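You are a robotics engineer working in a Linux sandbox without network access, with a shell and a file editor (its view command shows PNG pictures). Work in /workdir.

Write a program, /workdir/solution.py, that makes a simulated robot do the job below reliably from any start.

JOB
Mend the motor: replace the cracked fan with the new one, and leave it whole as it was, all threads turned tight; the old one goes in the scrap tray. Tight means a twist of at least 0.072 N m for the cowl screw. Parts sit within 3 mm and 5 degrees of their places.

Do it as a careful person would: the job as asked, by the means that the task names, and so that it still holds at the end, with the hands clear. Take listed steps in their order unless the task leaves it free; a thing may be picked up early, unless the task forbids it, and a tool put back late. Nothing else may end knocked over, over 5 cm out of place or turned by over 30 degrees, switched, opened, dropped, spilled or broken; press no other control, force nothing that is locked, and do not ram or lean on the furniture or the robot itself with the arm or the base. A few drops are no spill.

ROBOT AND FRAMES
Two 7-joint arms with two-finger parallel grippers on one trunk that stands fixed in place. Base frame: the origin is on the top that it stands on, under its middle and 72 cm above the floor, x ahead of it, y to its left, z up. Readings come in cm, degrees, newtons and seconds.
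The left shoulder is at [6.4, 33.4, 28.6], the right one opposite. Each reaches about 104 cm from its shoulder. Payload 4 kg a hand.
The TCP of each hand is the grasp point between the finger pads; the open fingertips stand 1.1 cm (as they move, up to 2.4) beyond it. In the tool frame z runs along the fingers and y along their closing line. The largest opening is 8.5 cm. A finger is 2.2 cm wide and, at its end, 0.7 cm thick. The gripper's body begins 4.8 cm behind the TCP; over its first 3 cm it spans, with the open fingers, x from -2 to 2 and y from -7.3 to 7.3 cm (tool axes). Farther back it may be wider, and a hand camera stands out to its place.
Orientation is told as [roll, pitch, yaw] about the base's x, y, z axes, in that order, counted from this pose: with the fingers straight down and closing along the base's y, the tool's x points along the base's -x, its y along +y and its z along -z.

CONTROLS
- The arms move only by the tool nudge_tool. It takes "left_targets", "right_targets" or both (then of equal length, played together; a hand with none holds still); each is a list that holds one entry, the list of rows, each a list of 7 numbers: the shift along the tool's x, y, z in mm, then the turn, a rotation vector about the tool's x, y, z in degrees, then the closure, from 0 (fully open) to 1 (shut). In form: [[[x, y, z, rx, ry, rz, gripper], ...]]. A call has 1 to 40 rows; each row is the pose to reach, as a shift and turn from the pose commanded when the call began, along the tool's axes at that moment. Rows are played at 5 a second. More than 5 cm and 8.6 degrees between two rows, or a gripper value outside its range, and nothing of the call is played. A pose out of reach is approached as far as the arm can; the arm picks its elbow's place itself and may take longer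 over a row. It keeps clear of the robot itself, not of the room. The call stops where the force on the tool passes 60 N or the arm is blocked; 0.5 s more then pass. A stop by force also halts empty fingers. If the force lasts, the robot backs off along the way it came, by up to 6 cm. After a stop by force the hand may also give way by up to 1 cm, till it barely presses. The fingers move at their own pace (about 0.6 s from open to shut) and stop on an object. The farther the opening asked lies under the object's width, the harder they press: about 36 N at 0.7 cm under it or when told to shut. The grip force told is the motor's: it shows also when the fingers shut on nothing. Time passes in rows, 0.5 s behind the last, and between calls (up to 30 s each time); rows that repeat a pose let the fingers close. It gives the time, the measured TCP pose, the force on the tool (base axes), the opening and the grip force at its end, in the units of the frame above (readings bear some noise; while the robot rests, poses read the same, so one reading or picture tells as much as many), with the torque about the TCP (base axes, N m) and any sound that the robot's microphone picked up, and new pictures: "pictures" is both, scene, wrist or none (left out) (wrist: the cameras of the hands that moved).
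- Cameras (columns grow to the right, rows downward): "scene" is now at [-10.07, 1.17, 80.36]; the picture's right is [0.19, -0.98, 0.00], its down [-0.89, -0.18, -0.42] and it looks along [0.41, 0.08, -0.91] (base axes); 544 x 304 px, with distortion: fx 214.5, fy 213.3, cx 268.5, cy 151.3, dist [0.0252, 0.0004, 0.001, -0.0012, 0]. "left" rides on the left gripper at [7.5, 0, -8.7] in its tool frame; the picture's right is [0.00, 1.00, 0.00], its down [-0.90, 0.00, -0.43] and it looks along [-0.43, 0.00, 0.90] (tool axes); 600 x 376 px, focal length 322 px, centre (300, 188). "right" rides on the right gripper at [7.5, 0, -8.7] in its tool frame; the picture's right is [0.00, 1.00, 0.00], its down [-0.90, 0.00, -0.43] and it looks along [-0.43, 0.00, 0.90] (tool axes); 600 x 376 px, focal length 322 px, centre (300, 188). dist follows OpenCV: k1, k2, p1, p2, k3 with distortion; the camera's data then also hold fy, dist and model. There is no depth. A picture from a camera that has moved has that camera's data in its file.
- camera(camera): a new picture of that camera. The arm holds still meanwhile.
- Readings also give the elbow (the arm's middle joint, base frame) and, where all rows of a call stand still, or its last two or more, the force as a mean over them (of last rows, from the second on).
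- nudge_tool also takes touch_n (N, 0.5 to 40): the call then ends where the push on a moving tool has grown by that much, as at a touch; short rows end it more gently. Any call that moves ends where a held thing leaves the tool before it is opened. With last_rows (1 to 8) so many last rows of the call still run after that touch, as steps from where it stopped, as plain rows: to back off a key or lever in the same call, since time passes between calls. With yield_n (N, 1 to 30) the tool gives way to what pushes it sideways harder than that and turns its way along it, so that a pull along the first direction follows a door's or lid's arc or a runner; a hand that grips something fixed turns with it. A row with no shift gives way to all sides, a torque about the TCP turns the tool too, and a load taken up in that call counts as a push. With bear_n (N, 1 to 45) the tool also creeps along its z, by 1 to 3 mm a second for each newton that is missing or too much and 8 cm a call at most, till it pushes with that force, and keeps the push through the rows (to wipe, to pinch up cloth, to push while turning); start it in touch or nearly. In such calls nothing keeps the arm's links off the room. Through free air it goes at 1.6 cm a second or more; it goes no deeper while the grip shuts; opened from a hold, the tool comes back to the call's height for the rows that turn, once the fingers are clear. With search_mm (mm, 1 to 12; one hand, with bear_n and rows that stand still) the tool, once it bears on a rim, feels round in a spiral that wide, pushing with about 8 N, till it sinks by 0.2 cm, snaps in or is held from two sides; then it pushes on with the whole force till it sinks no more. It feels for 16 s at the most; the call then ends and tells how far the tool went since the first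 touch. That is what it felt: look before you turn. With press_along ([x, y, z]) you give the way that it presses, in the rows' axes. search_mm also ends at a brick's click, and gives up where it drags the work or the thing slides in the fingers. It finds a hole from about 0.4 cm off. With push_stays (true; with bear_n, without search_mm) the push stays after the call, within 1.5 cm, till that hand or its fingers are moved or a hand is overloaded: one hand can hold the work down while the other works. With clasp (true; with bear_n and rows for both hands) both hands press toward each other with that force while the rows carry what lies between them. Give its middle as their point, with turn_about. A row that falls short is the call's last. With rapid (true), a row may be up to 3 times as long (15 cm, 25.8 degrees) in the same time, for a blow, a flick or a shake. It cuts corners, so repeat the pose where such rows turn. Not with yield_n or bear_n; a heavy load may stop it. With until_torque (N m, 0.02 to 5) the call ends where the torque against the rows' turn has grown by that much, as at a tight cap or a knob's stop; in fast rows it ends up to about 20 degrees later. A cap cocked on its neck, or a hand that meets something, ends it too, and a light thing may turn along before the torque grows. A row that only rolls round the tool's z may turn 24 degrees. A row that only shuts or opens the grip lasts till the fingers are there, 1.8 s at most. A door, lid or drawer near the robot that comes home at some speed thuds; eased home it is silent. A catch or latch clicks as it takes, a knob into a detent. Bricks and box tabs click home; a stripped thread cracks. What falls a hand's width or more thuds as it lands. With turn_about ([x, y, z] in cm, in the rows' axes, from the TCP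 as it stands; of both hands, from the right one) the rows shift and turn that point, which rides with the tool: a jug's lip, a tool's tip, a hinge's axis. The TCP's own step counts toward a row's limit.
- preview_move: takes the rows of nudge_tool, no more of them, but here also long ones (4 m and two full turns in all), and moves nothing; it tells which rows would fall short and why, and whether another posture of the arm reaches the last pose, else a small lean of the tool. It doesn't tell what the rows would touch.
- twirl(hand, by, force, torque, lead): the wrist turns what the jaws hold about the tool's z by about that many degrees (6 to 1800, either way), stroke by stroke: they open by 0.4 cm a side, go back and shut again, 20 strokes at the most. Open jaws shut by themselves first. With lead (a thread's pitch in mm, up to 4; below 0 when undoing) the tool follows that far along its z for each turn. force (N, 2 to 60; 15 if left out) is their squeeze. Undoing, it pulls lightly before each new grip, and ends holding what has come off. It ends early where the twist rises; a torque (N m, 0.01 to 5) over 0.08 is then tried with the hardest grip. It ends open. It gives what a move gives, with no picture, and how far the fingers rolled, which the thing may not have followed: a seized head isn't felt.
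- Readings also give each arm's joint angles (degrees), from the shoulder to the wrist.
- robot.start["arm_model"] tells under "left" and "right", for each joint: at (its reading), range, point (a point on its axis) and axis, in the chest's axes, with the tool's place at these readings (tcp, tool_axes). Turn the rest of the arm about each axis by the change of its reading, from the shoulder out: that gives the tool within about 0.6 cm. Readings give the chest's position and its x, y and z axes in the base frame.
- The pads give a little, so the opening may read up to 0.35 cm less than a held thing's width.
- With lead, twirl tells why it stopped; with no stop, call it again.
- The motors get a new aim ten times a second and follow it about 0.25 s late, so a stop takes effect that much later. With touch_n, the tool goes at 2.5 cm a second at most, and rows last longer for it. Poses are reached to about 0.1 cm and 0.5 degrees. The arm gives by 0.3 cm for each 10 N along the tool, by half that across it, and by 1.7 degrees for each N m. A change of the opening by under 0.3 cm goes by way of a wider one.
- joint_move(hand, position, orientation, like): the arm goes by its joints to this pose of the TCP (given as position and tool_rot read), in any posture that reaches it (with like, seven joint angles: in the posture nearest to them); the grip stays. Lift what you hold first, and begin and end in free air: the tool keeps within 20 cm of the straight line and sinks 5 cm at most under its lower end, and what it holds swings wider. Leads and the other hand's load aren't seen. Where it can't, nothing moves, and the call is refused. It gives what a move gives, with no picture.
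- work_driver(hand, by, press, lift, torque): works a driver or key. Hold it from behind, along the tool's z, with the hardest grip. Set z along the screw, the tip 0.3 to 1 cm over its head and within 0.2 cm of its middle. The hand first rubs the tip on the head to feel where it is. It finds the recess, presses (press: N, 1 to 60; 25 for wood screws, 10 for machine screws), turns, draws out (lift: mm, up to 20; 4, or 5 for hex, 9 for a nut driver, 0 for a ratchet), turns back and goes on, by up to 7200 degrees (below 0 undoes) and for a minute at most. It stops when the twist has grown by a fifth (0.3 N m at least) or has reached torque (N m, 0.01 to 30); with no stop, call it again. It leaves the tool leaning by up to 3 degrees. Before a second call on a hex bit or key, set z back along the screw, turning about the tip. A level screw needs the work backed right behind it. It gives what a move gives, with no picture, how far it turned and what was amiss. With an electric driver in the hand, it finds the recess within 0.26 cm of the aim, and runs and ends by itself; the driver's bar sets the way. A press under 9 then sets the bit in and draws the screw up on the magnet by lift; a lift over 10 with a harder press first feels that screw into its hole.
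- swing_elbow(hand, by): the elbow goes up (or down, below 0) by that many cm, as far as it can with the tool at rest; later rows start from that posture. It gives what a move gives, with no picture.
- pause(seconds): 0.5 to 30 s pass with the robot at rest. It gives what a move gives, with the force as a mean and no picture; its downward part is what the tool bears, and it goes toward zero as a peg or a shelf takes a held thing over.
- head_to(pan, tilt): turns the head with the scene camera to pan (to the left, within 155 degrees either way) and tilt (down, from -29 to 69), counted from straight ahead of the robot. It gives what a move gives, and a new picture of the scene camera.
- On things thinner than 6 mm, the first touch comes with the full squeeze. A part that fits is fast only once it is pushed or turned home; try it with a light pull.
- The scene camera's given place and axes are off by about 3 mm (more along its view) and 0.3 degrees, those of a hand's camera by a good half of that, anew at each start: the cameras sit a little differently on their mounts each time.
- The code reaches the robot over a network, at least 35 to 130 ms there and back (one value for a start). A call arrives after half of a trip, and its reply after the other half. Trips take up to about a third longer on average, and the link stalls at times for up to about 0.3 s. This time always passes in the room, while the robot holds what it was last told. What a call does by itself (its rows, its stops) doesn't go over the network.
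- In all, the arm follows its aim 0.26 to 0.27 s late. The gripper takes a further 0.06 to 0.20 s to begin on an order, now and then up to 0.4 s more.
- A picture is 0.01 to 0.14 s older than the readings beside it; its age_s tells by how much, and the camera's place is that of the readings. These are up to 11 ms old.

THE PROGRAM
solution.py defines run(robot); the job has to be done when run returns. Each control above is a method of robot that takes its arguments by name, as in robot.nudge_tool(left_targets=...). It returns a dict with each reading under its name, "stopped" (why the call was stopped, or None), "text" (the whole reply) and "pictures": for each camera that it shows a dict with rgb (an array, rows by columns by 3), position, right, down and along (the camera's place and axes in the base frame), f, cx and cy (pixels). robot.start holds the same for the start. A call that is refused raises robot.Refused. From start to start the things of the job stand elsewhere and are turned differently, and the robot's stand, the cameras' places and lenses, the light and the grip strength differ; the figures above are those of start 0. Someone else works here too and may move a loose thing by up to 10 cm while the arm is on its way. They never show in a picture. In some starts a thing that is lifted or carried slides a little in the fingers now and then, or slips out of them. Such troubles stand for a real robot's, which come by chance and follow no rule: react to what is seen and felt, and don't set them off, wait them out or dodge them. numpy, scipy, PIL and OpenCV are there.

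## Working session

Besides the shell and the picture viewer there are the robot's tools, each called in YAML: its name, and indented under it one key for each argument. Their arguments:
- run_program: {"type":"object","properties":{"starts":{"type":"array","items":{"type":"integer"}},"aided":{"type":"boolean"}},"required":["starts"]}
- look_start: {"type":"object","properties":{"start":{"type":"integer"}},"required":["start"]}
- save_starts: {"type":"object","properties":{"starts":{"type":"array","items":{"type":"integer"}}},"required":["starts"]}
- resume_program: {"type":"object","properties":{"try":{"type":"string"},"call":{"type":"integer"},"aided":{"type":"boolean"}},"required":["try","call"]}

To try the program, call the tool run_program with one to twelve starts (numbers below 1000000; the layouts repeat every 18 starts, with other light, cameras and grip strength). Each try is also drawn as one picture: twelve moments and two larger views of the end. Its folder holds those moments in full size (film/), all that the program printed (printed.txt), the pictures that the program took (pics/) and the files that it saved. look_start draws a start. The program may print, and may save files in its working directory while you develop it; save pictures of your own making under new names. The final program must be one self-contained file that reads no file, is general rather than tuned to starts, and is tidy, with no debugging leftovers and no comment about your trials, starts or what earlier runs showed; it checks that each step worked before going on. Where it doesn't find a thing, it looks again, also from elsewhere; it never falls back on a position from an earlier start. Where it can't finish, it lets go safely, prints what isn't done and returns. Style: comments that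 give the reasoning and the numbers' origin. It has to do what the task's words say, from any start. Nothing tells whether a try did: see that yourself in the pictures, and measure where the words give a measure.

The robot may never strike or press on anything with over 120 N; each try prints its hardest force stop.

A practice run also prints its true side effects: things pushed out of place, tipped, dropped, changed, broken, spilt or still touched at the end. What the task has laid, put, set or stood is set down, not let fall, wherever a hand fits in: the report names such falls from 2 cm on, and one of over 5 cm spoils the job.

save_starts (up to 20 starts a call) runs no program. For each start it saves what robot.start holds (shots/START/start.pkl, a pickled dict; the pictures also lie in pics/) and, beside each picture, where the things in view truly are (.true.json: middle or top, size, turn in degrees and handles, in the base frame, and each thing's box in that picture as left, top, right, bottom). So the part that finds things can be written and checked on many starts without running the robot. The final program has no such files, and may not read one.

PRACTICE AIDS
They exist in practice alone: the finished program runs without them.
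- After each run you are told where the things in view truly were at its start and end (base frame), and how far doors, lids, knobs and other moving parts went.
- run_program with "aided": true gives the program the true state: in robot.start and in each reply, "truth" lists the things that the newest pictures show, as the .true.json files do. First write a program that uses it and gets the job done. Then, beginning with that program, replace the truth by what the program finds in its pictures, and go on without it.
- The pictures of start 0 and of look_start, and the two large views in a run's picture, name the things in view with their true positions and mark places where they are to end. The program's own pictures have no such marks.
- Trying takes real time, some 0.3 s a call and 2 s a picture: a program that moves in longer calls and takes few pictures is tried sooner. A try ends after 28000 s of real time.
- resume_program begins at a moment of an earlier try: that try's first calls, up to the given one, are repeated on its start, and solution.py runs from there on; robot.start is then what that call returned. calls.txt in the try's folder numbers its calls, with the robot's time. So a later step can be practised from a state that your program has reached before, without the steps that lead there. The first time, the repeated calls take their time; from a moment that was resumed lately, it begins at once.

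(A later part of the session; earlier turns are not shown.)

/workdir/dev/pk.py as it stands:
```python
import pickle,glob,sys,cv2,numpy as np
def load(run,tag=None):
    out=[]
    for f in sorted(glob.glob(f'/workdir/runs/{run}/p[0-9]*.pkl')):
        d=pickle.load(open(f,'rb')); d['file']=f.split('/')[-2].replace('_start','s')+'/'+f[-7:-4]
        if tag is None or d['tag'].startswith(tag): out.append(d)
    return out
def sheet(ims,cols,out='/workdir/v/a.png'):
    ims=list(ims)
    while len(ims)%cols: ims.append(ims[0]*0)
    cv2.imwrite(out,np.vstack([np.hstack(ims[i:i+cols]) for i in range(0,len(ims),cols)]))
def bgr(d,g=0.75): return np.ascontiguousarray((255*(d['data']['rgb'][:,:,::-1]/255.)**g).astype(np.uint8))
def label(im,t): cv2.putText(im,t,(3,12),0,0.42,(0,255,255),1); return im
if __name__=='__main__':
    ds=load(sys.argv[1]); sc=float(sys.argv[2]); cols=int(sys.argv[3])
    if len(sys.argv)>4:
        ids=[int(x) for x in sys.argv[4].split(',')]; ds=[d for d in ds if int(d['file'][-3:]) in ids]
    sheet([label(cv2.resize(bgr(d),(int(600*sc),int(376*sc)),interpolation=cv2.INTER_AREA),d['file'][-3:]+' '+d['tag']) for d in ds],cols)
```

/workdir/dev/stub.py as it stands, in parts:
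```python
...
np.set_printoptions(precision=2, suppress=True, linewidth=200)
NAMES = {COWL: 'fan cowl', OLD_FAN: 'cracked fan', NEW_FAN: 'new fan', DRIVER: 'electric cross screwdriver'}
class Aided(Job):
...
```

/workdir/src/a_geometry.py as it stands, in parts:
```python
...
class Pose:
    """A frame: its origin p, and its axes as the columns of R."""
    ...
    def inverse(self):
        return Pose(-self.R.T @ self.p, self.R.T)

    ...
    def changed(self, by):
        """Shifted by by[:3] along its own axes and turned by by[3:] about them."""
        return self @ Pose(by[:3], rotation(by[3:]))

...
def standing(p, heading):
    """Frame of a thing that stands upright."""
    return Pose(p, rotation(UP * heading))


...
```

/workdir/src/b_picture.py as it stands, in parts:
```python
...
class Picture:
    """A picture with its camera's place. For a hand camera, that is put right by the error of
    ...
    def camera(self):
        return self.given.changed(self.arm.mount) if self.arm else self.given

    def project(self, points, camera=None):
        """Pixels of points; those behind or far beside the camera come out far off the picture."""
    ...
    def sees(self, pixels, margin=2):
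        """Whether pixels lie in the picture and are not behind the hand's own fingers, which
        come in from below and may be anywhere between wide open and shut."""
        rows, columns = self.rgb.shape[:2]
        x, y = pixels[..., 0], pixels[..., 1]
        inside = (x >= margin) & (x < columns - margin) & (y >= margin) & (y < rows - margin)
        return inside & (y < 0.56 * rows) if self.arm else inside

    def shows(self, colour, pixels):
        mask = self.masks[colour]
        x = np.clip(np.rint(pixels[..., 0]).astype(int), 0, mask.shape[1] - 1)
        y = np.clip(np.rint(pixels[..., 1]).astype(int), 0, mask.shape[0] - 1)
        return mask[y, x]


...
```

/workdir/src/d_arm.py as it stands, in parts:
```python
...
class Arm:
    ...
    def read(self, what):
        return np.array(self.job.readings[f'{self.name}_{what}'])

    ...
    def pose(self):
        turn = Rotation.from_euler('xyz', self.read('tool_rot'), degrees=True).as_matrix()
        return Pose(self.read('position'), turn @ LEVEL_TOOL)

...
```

View /workdir/v/a1.png

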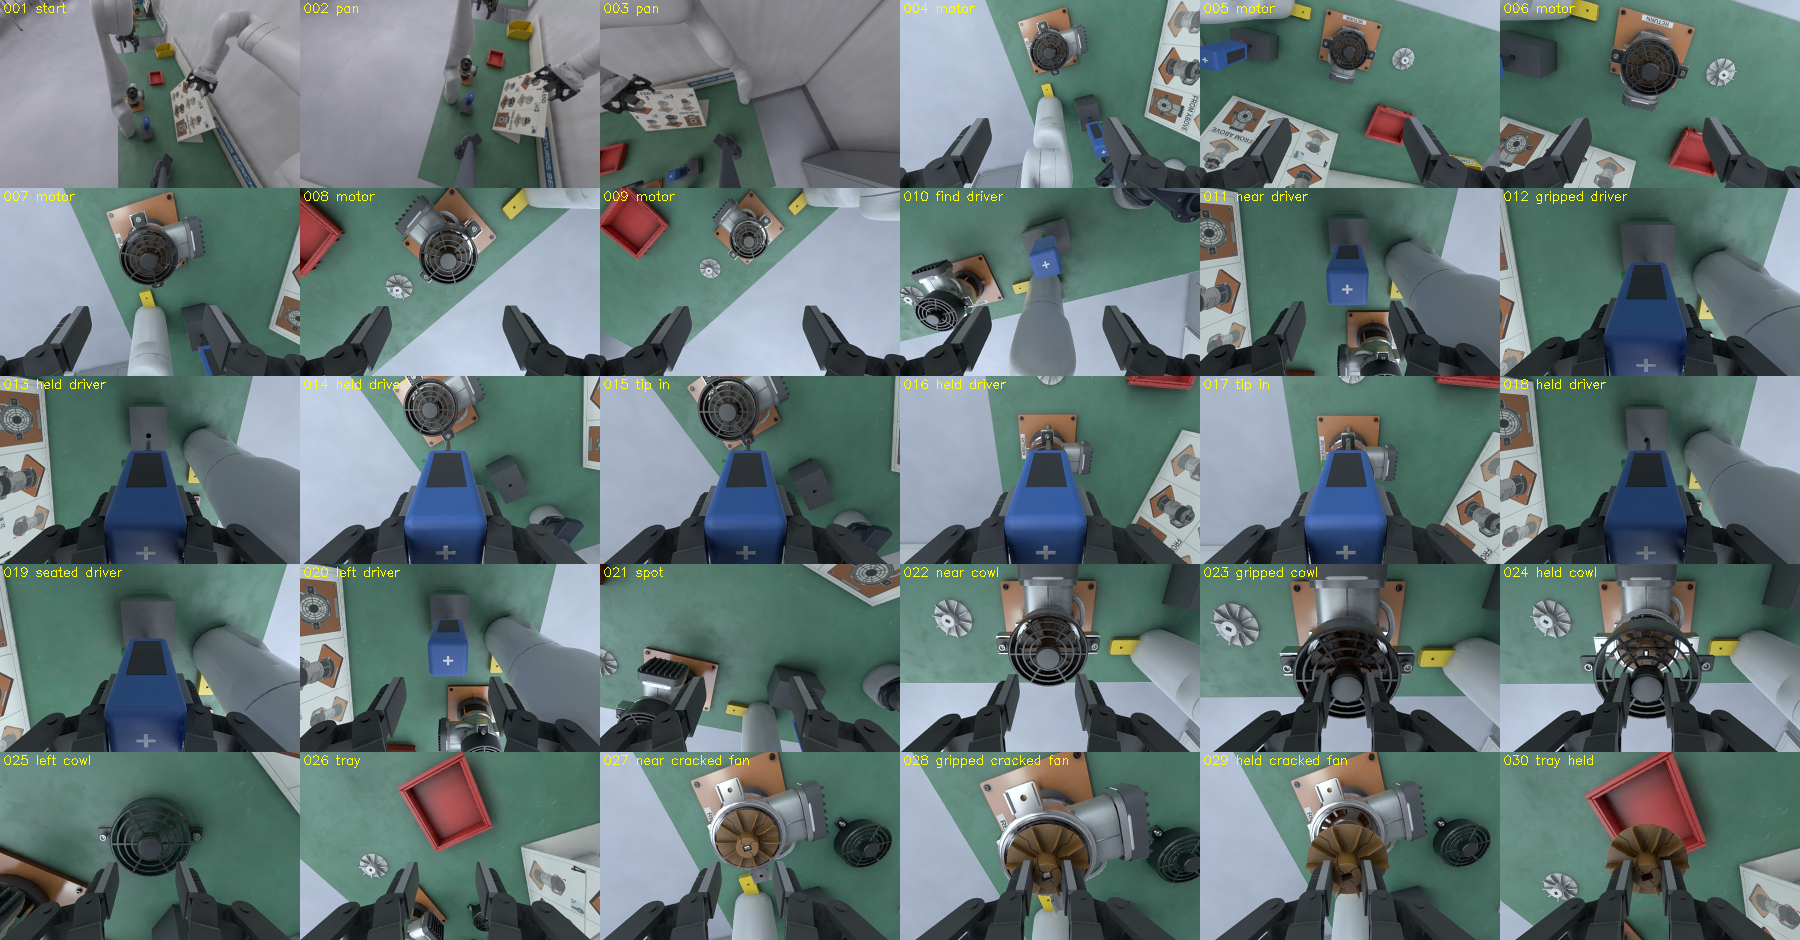

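View /workdir/v/a2.png

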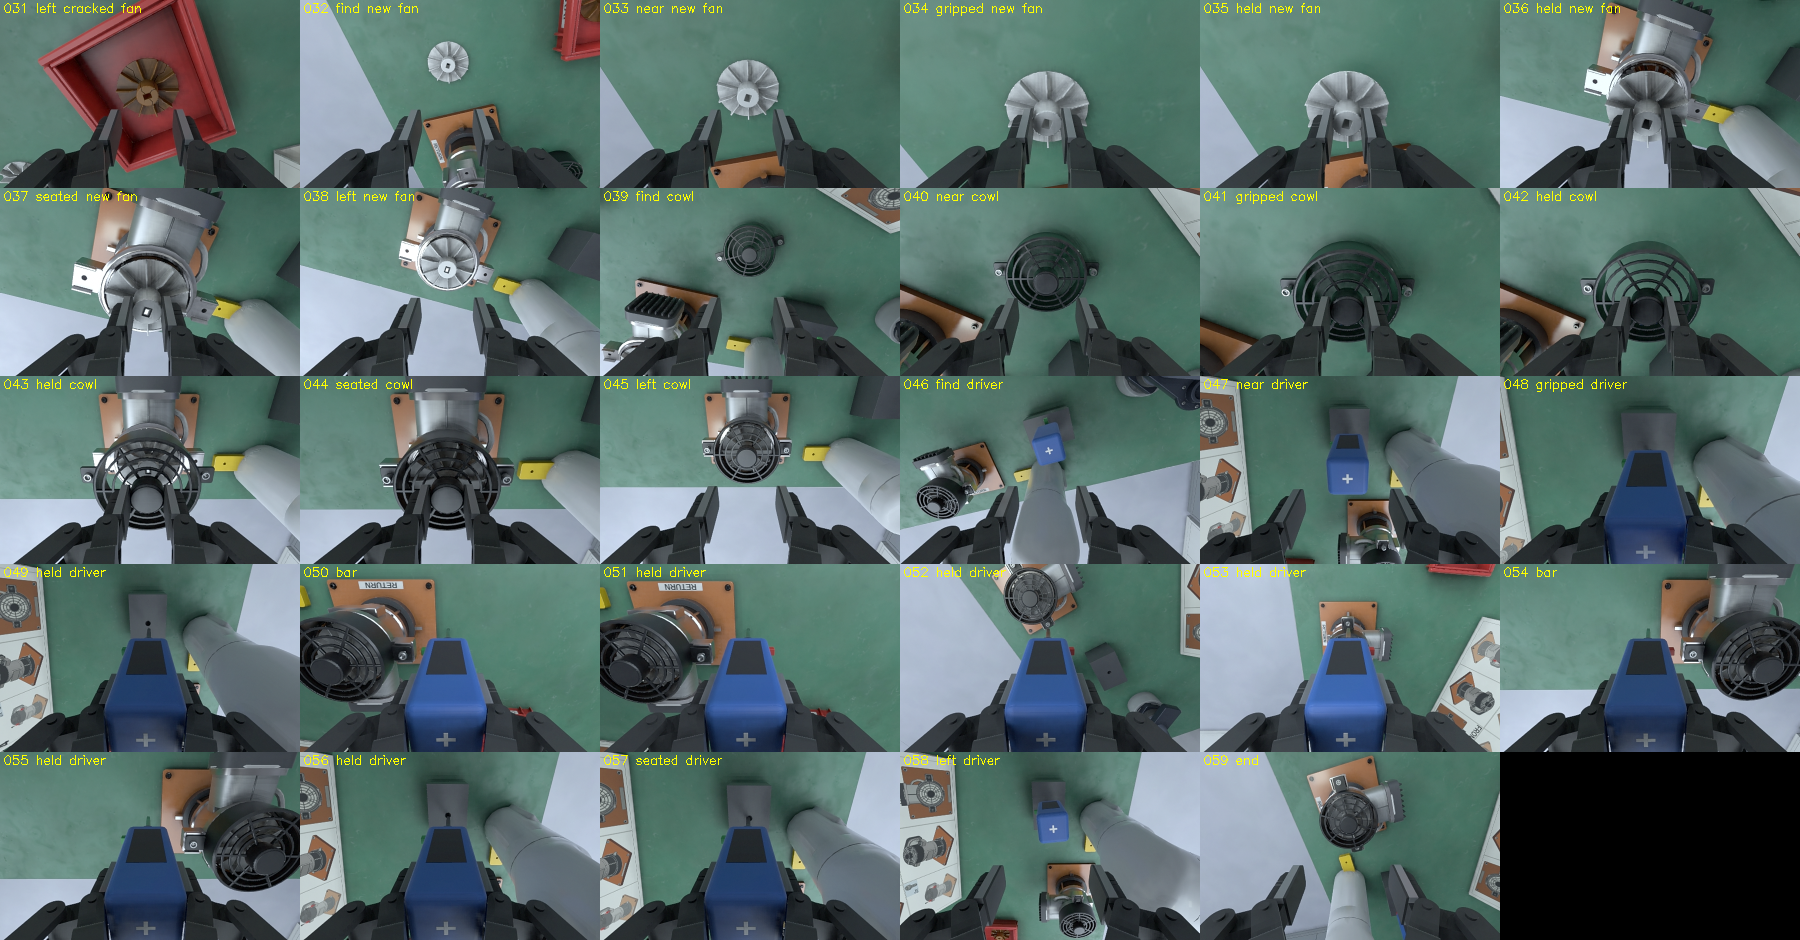

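```bash
cd /workdir && grep -H -E "moved in hand|Slipped|Trouble|touched|held back" runs/019*/printed.txt runs/020*/printed.txt | cut -c1-150; python3 dev/pk.py 020_start1 1.0 3 11,14,33,36,40,43
```

```text
runs/019_start11/printed.txt:    raise Trouble(f'the {self.name} arm did not arrive ({stopped or "out of reach"})')
runs/019_start11/printed.txt:<run_path>.Trouble: the left arm did not arrive (out of reach)
runs/019_start7/printed.txt:    raise Trouble(f'the {self.name} arm did not arrive ({stopped or "out of reach"})')
runs/019_start7/printed.txt:<run_path>.Trouble: the left arm did not arrive (out of reach)
runs/020_start2/printed.txt:    raise Trouble(f'missed the {kind.name}')
runs/020_start2/printed.txt:<run_path>.Trouble: missed the driver
runs/020_start3/printed.txt:   moved in hand [-0.41 -0.09 -0.06] 2
runs/020_start3/printed.txt:   moved in hand [-0.39 -0.03  0.02] 2
runs/020_start4/printed.txt:    raise Trouble(f'the {self.name} arm did not arrive ({stopped or "out of reach"})')
runs/020_start4/printed.txt:<run_path>.Trouble: the left arm did not arrive (out of reach)
runs/020_start7/printed.txt:    raise Slipped()
runs/020_start7/printed.txt:<run_path>.Slipped
runs/020_start8/printed.txt:   moved in hand [ 0.35 -0.03 -0.05] 2
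```

View /workdir/v/a.png

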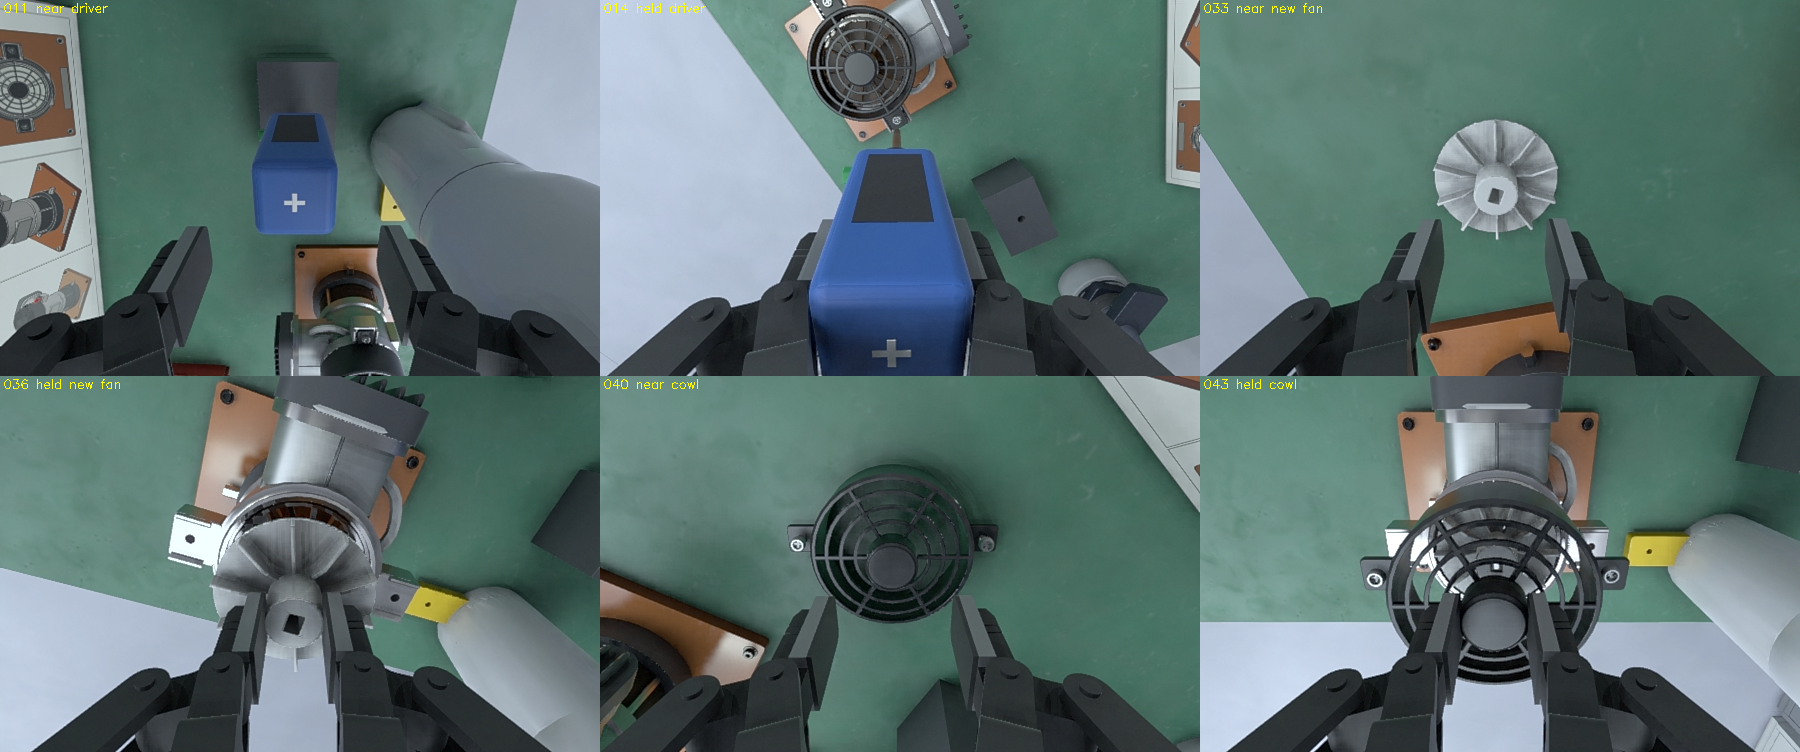

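```bash
cd /workdir && cat > dev/base.py <<'E'
import sys,os,pickle,glob
sys.path.insert(0,'/workdir/dev')
from pk import *
for f in ('a_geometry','b_picture','c_vision'):
    p=f'/workdir/src/{f}.py'
    if os.path.exists(p): exec(compile(open(p).read(),p,'exec'))
np.set_printoptions(precision=3,suppress=True,linewidth=200)
RUNS=['019_start7','019_start14','019_start11']+['020_start%d'%i for i in (1,2,3,4,7,8,10,11,12)]
class FakeArm:
    def __init__(s,mount=None): s.mount=np.zeros(6) if mount is None else mount
def tool(d,cam=None):
    cam=cam or d['cam']; r=d['read']
    return Pose(r[cam+'_position'],Rotation.from_euler('xyz',r[cam+'_tool_rot'],degrees=True).as_matrix()@np.diag([-1.,1,-1]))
def zoom(d,x,y,w,h,s,pts=None,g=0.75,interp=cv2.INTER_CUBIC):
    im=bgr(d,g); M=np.array([[s,0,-(x-w/2)*s],[0,s,-(y-h/2)*s]],float)
    out=cv2.warpAffine(im,M,(int(w*s),int(h*s)),flags=interp)
    for col,P in (pts or []):
        for p in np.reshape(P,(-1,2)):
            q=M@np.r_[p,1]
            if abs(q).max()<1e4: cv2.circle(out,(int(q[0]*16),int(q[1]*16)),16,col,-1,cv2.LINE_AA,4)
    return label(out,d['file']+' '+d['tag'])
E
python3 - <<'E'
exec(open('/workdir/dev/base.py').read())
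ds=load('020_start1')
g=lambda n:ds[n-1]
sheet([zoom(g(7),300,110,200,200,3),zoom(g(6),300,110,200,200,3),zoom(g(33),298,180,150,150,4),zoom(g(40),292,168,220,220,600/220),zoom(g(14),292,200,200,200,3),zoom(g(38),296,165,200,200,3)],3)
E
```

```text
(no output)
```

View /workdir/v/a.png

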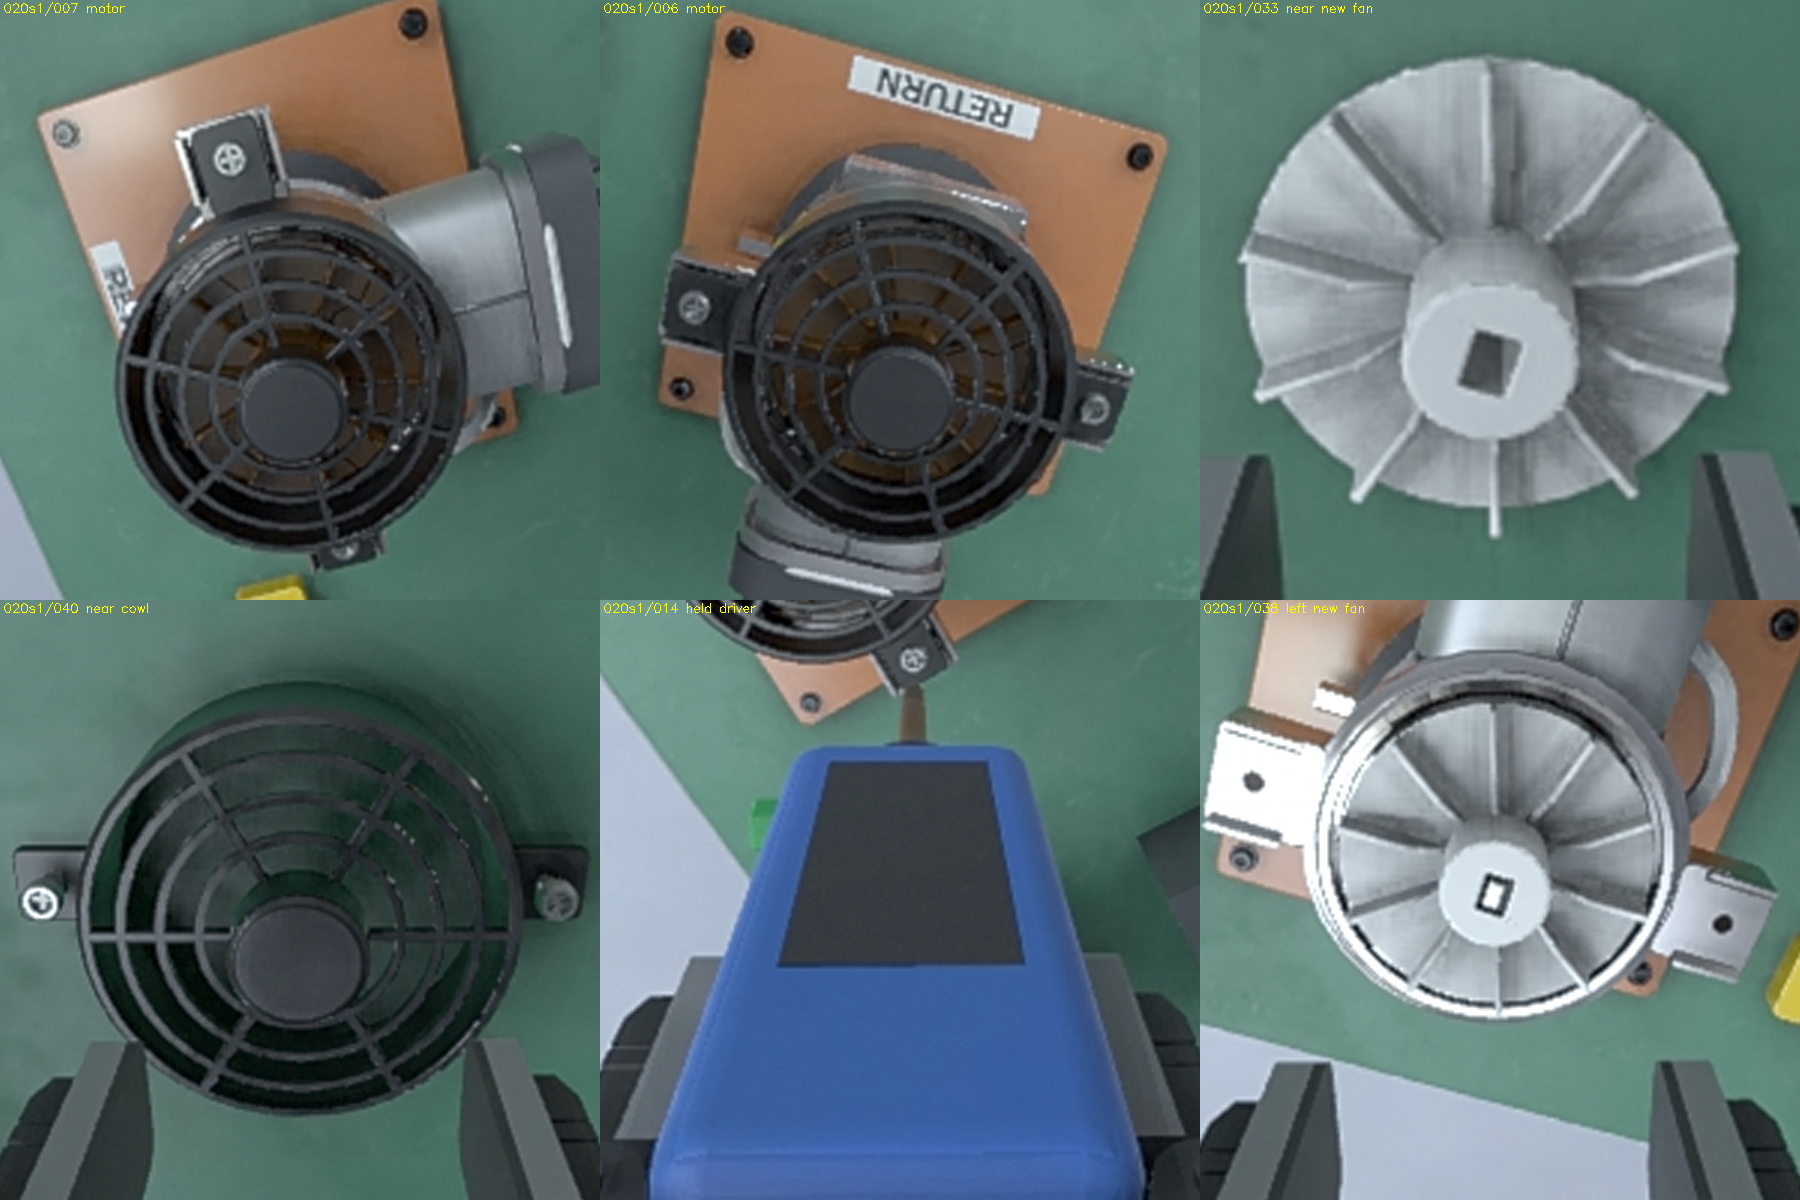

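```bash
cd /workdir && cat > dev/v1.py <<'E'
exec(open('/workdir/dev/base.py').read())
def sample(img,px):
    sh=px.shape[:-1]; m=px.reshape(-1,1,2).astype(np.float32)
    out=np.concatenate([cv2.remap(img,m[i:i+30000],None,cv2.INTER_LINEAR,borderMode=cv2.BORDER_REPLICATE) for i in range(0,len(m),30000)])
    return out.reshape(sh+img.shape[2:])
def plate(a,b,z,n=24):
    P=[];T=[]
    for (x0,y0,x1,y1) in ((a,-b,a,b),(a,b,-a,b),(-a,b,-a,-b),(-a,-b,a,-b)):
        s=np.linspace(0.05,0.95,n)[:,None]; p0=np.array([x0,y0,z]);p1=np.array([x1,y1,z])
        P.append(p0+s*(p1-p0)); T.append(np.tile((p1-p0)/np.linalg.norm(p1-p0),(n,1)))
    return np.vstack(P),np.vstack(T)
def match(pic,pose,P,T,w,reach):
    px=pic.project(pose(P)); t=pic.project(pose(P+0.05*T))-px; t/=np.linalg.norm(t,axis=1,keepdims=True)+1e-9
    n=np.stack([t[:,1],-t[:,0]],1)   # to the left as seen
    s=np.arange(-reach-1,reach+1.01,0.25)
    q=px[:,None,None]+s[None,:,None,None]*n[:,None,None]+np.array([-1,0,1.])[None,None,:,None]*t[:,None,None]
    rgb=sample(pic.rgb,q).mean(2); pr=rgb@w
    g=pr[:,8:]-pr[:,:-8]; ss=s[4:-4]
    k=g.argmax(1); i=np.arange(len(k)); best=g[i,k]
    win=np.clip(g-0.6*best[:,None],0,None)*(abs(ss-ss[k][:,None])<1.3)
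    off=(win*ss).sum(1)/(win.sum(1)+1e-9)
    hit=px+off[:,None]*n
    ok=pic.sees(hit,4)&(best>12)&(k>0)&(k<len(ss)-1)&pic.shows('orange',hit+3*n)&pic.shows('green',hit-5*n)
    return hit,n,ok
if __name__=='__main__':
  CAL={}
  for run in RUNS:
    ds=load(run,'motor'); arm=FakeArm(); pics=[Picture(d['data'],arm) for d in ds]
    t=ds[0]['T']['fan cowl']; m0=standing(np.r_[t['centre'][:2],0],t['yaw'])
    x=np.r_[np.zeros(9),8.5,7.5]
    mp=lambda x:m0.changed(np.r_[x[6:8],0,0,0,x[8]])
    for reach in (6,3,2,2):
        P,T=plate(x[9],x[10],0.8); arm.mount=x[:6]
        M=[match(p,mp(x),P,T,np.array([1.,0,0]),reach) for p in pics]
        def res(x):
            P,T=plate(x[9],x[10],0.8); W=mp(x)(P)
            r=[((p.project(W[ok],p.given.changed(x[:6]))-h[ok])*n[ok]).sum(1) for p,(h,n,ok) in zip(pics,M)]
            return np.r_[np.concatenate(r),x[:3]/0.17*0.5,x[3:6]/0.17*0.5]
        s=least_squares(res,x,loss='soft_l1',f_scale=0.3); x=s.x
    print(run,ds[0]['cam'],'mount',x[:6],'motor',x[6:9],'dims',x[9:],'rms %.2f n %d'%(s.fun.std(),len(s.fun)))
    CAL[run]=(ds[0]['cam'],x[:6].copy(),mp(x).p,mp(x).heading)
  pickle.dump(CAL,open('/workdir/dev/cal.pkl','wb'))
E
python3 dev/v1.py
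```

```text
019_start7 left mount [ 0.214 -0.205  0.01   0.031 -0.023 -0.043] motor [ 0.02   0.058 -0.052] dims [8.508 7.521] rms 0.16 n 267
019_start14 left mount [-0.025 -0.208  0.007 -0.215 -0.043 -0.019] motor [-0.002 -0.186  0.018] dims [8.513 7.514] rms 0.19 n 258
019_start11 left mount [ 0.151 -0.184  0.083 -0.106  0.173  0.02 ] motor [-0.002  0.046  0.121] dims [8.545 7.551] rms 0.12 n 260
020_start1 left mount [ 0.164 -0.062  0.045 -0.131  0.306  0.087] motor [-0.055 -0.103  0.209] dims [8.532 7.532] rms 0.29 n 233
020_start2 left mount [ 0.145 -0.254  0.03  -0.071  0.077  0.012] motor [-0.031 -0.025  0.015] dims [8.537 7.556] rms 0.13 n 275
020_start3 left mount [ 0.01  -0.118  0.106  0.01   0.026  0.017] motor [-0.013 -0.047  0.245] dims [8.514 7.532] rms 0.11 n 266
020_start4 left mount [ 0.053 -0.09   0.098 -0.25   0.04   0.002] motor [-0.036  0.034 -0.073] dims [8.551 7.547] rms 0.14 n 263
020_start7 left mount [ 0.254 -0.248  0.038 -0.006 -0.097 -0.056] motor [ 0.019  0.057 -0.071] dims [8.503 7.52 ] rms 0.13 n 267
020_start8 left mount [-0.096 -0.064  0.091 -0.046  0.01   0.029] motor [ 0.034 -0.06  -0.122] dims [8.501 7.505] rms 0.14 n 272
020_start10 left mount [ 0.167  0.053  0.092 -0.004  0.009 -0.004] motor [-0.149  0.04  -0.14 ] dims [8.516 7.521] rms 0.18 n 269
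020_start11 left mount [ 0.119 -0.111  0.075 -0.02   0.197  0.031] motor [0.002 0.056 0.122] dims [8.547 7.551] rms 0.17 n 261
020_start12 left mount [ 0.034 -0.015 -0.022 -0.014  0.071  0.009] motor [-0.023  0.01  -0.085] dims [8.535 7.534] rms 0.12 n 272
```

```bash
cd /workdir && cat > dev/v2.py <<'E'
exec(open('/workdir/dev/v1.py').read().split("if __name__")[0])
CAL=pickle.load(open('/workdir/dev/cal.pkl','rb'))
def rect(pic,pose,z,half,n=600,plane='z'):
    a=np.linspace(-half,half,n); X,Y=np.meshgrid(a,-a)
    P=np.stack([X,Y,0*X+z],-1) if plane=='z' else np.stack([0*X+z[0],X,Y+z[1]],-1)
    return sample(pic.rgb,pic.project(pose(P)))
def show(im,half,t='',g=0.6,oy=0):
    im=np.ascontiguousarray((255*(np.clip(im,0,255)[:,:,::-1]/255)**g).astype(np.uint8)); n=len(im)
    for k in range(-int(half),int(half)+1):
        c=int(round((k+half)/(2*half)*(n-1))); cv2.line(im,(c,n//2-4),(c,n//2+4),(0,0,255),1); cv2.line(im,(n//2-4,c),(n//2+4,c),(0,0,255),1)
    return label(im,t)
if __name__=='__main__':
  out=[]
  for z in (15.6,15.8,17.0,13.2,12.7,0.8):
    acc=[]
    for run in RUNS[2:8]:
        cam,mount,p,h=CAL[run]
        for d in load(run,'motor')[2:5]:
            acc.append(rect(Picture(d['data'],FakeArm(mount)),standing(p,h),z,7.5 if z>1 else 10))
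    out.append(show(np.median(acc,0),7.5 if z>1 else 10,'z=%.1f'%z))
  sheet(out,3)
E
python3 dev/v2.py
```

```text
(no output)
```

View /workdir/v/a.png

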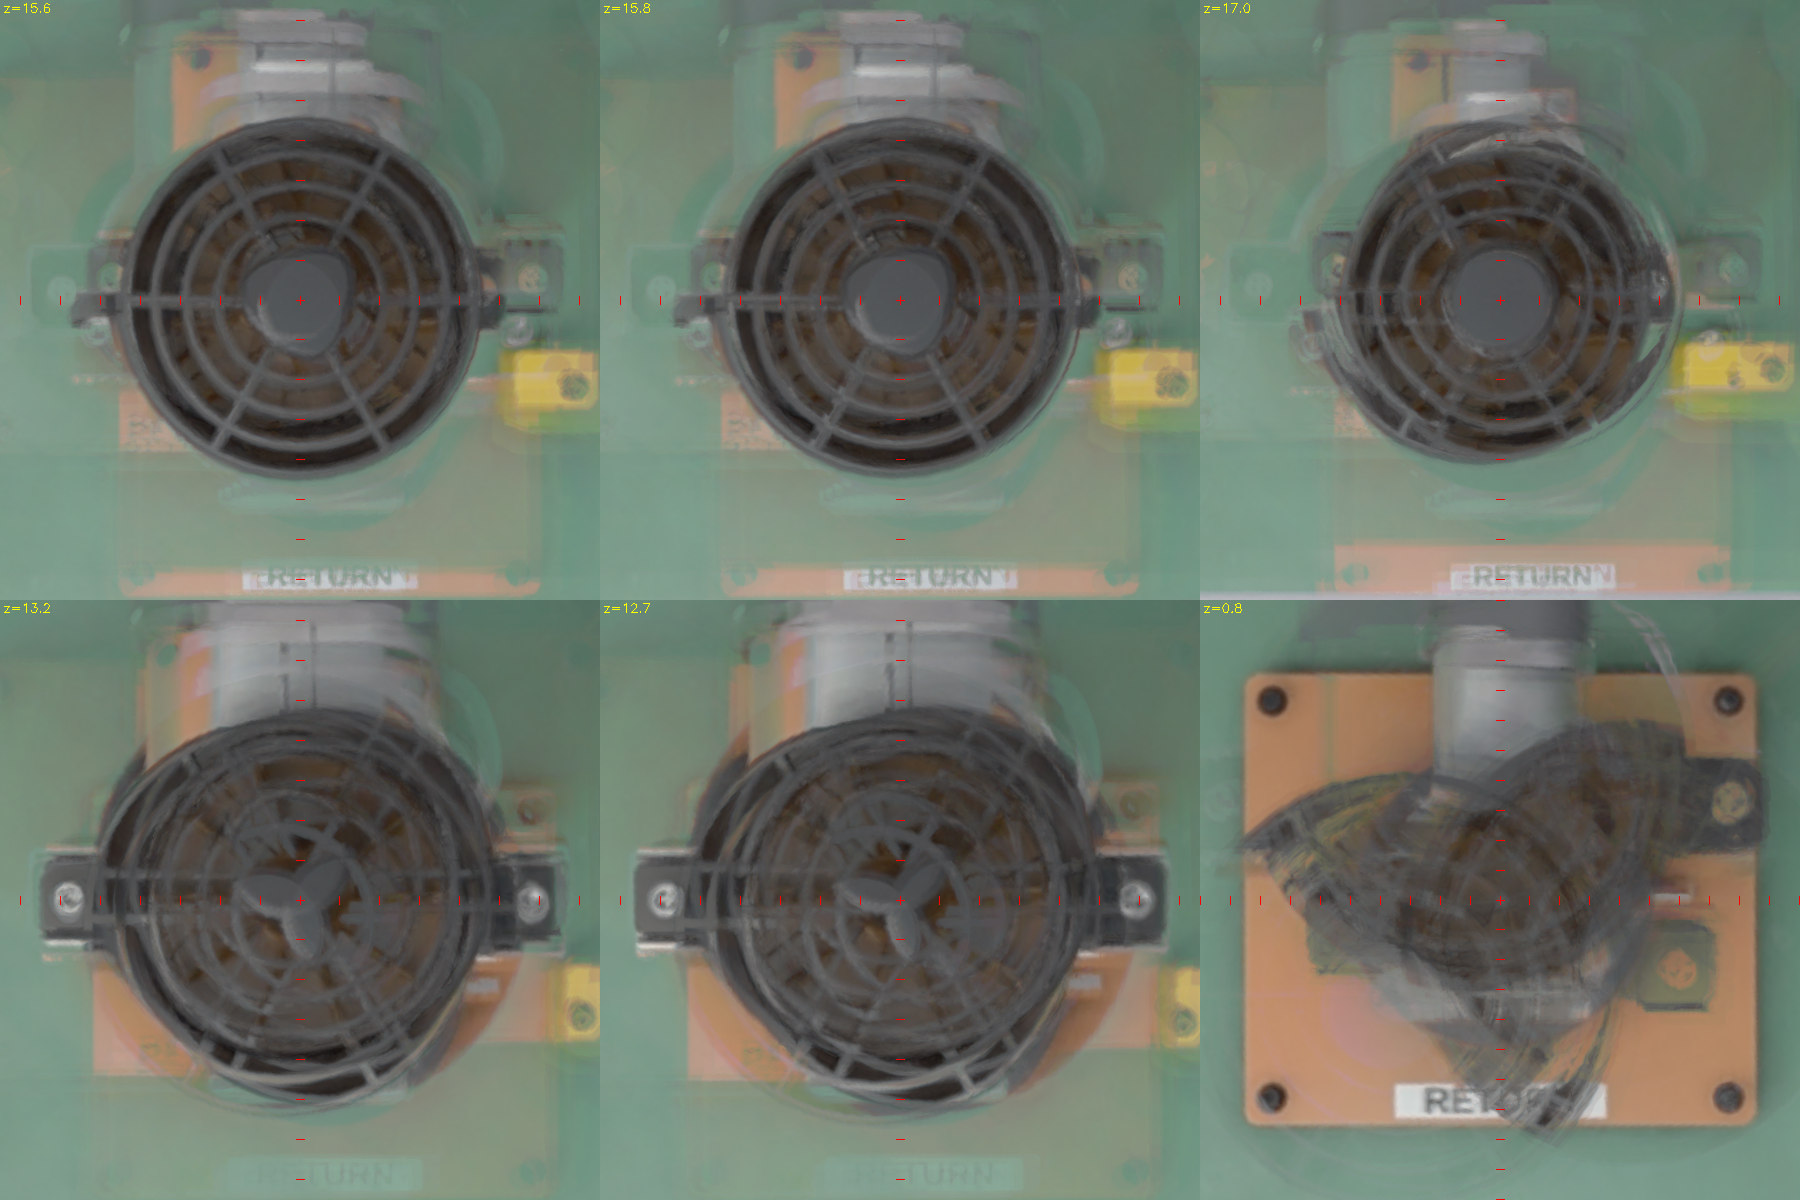

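```bash
cd /workdir && cat > dev/v3.py <<'E'
exec(open('/workdir/dev/v2.py').read().split("if __name__")[0])
out=[]
run='020_start8'
cam,mount,p,h=CAL[run]; M=standing(p,h); D=standing(M([27,7.1,0.8]),h)
for tag in ('near driver','gripped driver'):
    d=load(run,tag)[0]; pic=Picture(d['data'],FakeArm(mount))
    DD=D if D.inverse()(pic.camera.p)[0]>0 else standing(D.p,h+180)
    out.append(show(rect(pic,DD,(2.1,15),7.5,plane='x'),7.5,tag+' face z=15'))
out.append(show(rect(pic,DD,21.8,3),3,tag+' top'))
d=load(run,'near new fan')[0]; pic=Picture(d['data'],FakeArm(mount)); t=d['T']['new fan']; F=standing(np.r_[t['centre'][:2],0],t['yaw'])
for z in (0.2,1.2,2.2): out.append(show(rect(pic,F,z,4),4,'fan z=%.1f'%z,1))
sheet(out,3)
E
python3 dev/v3.py
```

```text
Traceback (most recent call last):
  File "/workdir/dev/v3.py", line 1, in <module>
    exec(open('/workdir/dev/v2.py').read().split("if __name__")[0])
    ~~~~^^^^^^^^^^^^^^^^^^^^^^^^^^^^^^^^^^^^^^^^^^^^^^^^^^^^^^^^^^^
  File "<string>", line 1
    exec(open('/workdir/dev/v1.py').read().split("
                                                 ^
SyntaxError: unterminated string literal (detected at line 1)
```

View /workdir/v/a.png

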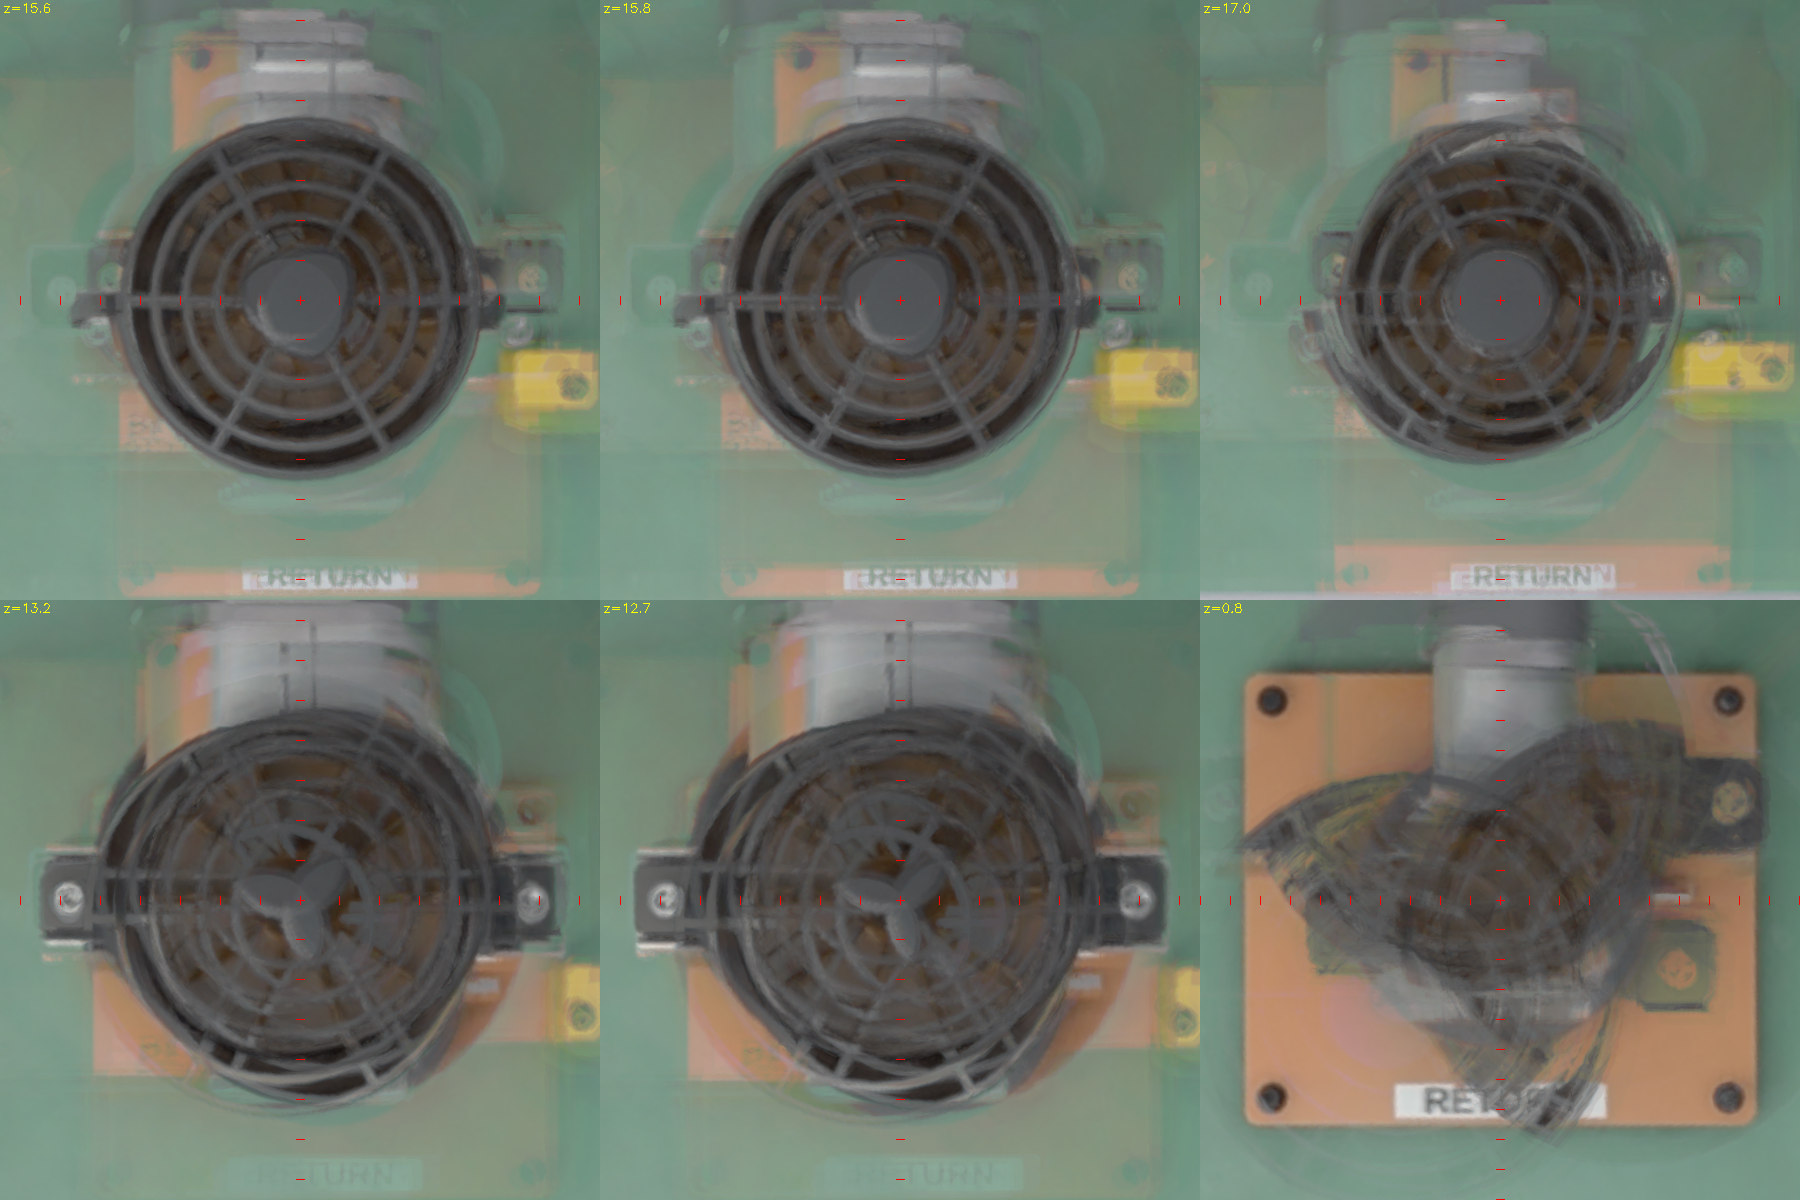

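```bash
cd /workdir && cat >> dev/base.py <<'E'
def sample_(img,px):
    sh=px.shape[:-1]; m=px.reshape(-1,1,2).astype(np.float32)
    out=np.concatenate([cv2.remap(img,m[i:i+30000],None,cv2.INTER_LINEAR,borderMode=cv2.BORDER_REPLICATE) for i in range(0,len(m),30000)])
    return out.reshape(sh+img.shape[2:])
CAL=pickle.load(open('/workdir/dev/cal.pkl','rb'))
def rect(pic,pose,z,half,n=600,plane='z'):
    a=np.linspace(-half,half,n); X,Y=np.meshgrid(a,-a)
    P=np.stack([X,Y,0*X+z],-1) if plane=='z' else np.stack([0*X+z[0],X,Y+z[1]],-1)
    return sample_(pic.rgb,pic.project(pose(P)))
def show(im,half,t='',g=0.6):
    im=np.ascontiguousarray((255*(np.clip(im,0,255)[:,:,::-1]/255)**g).astype(np.uint8)); n=len(im)
    for k in range(-int(half),int(half)+1):
        c=int(round((k+half)/(2*half)*(n-1))); cv2.line(im,(c,n//2-4),(c,n//2+4),(0,0,255),1); cv2.line(im,(n//2-4,c),(n//2+4,c),(0,0,255),1)
    return label(im,t)
E
sed -i "1s|.*|exec(open('/workdir/dev/base.py').read())|" dev/v3.py && python3 dev/v3.py
```

```text
(no output)
```

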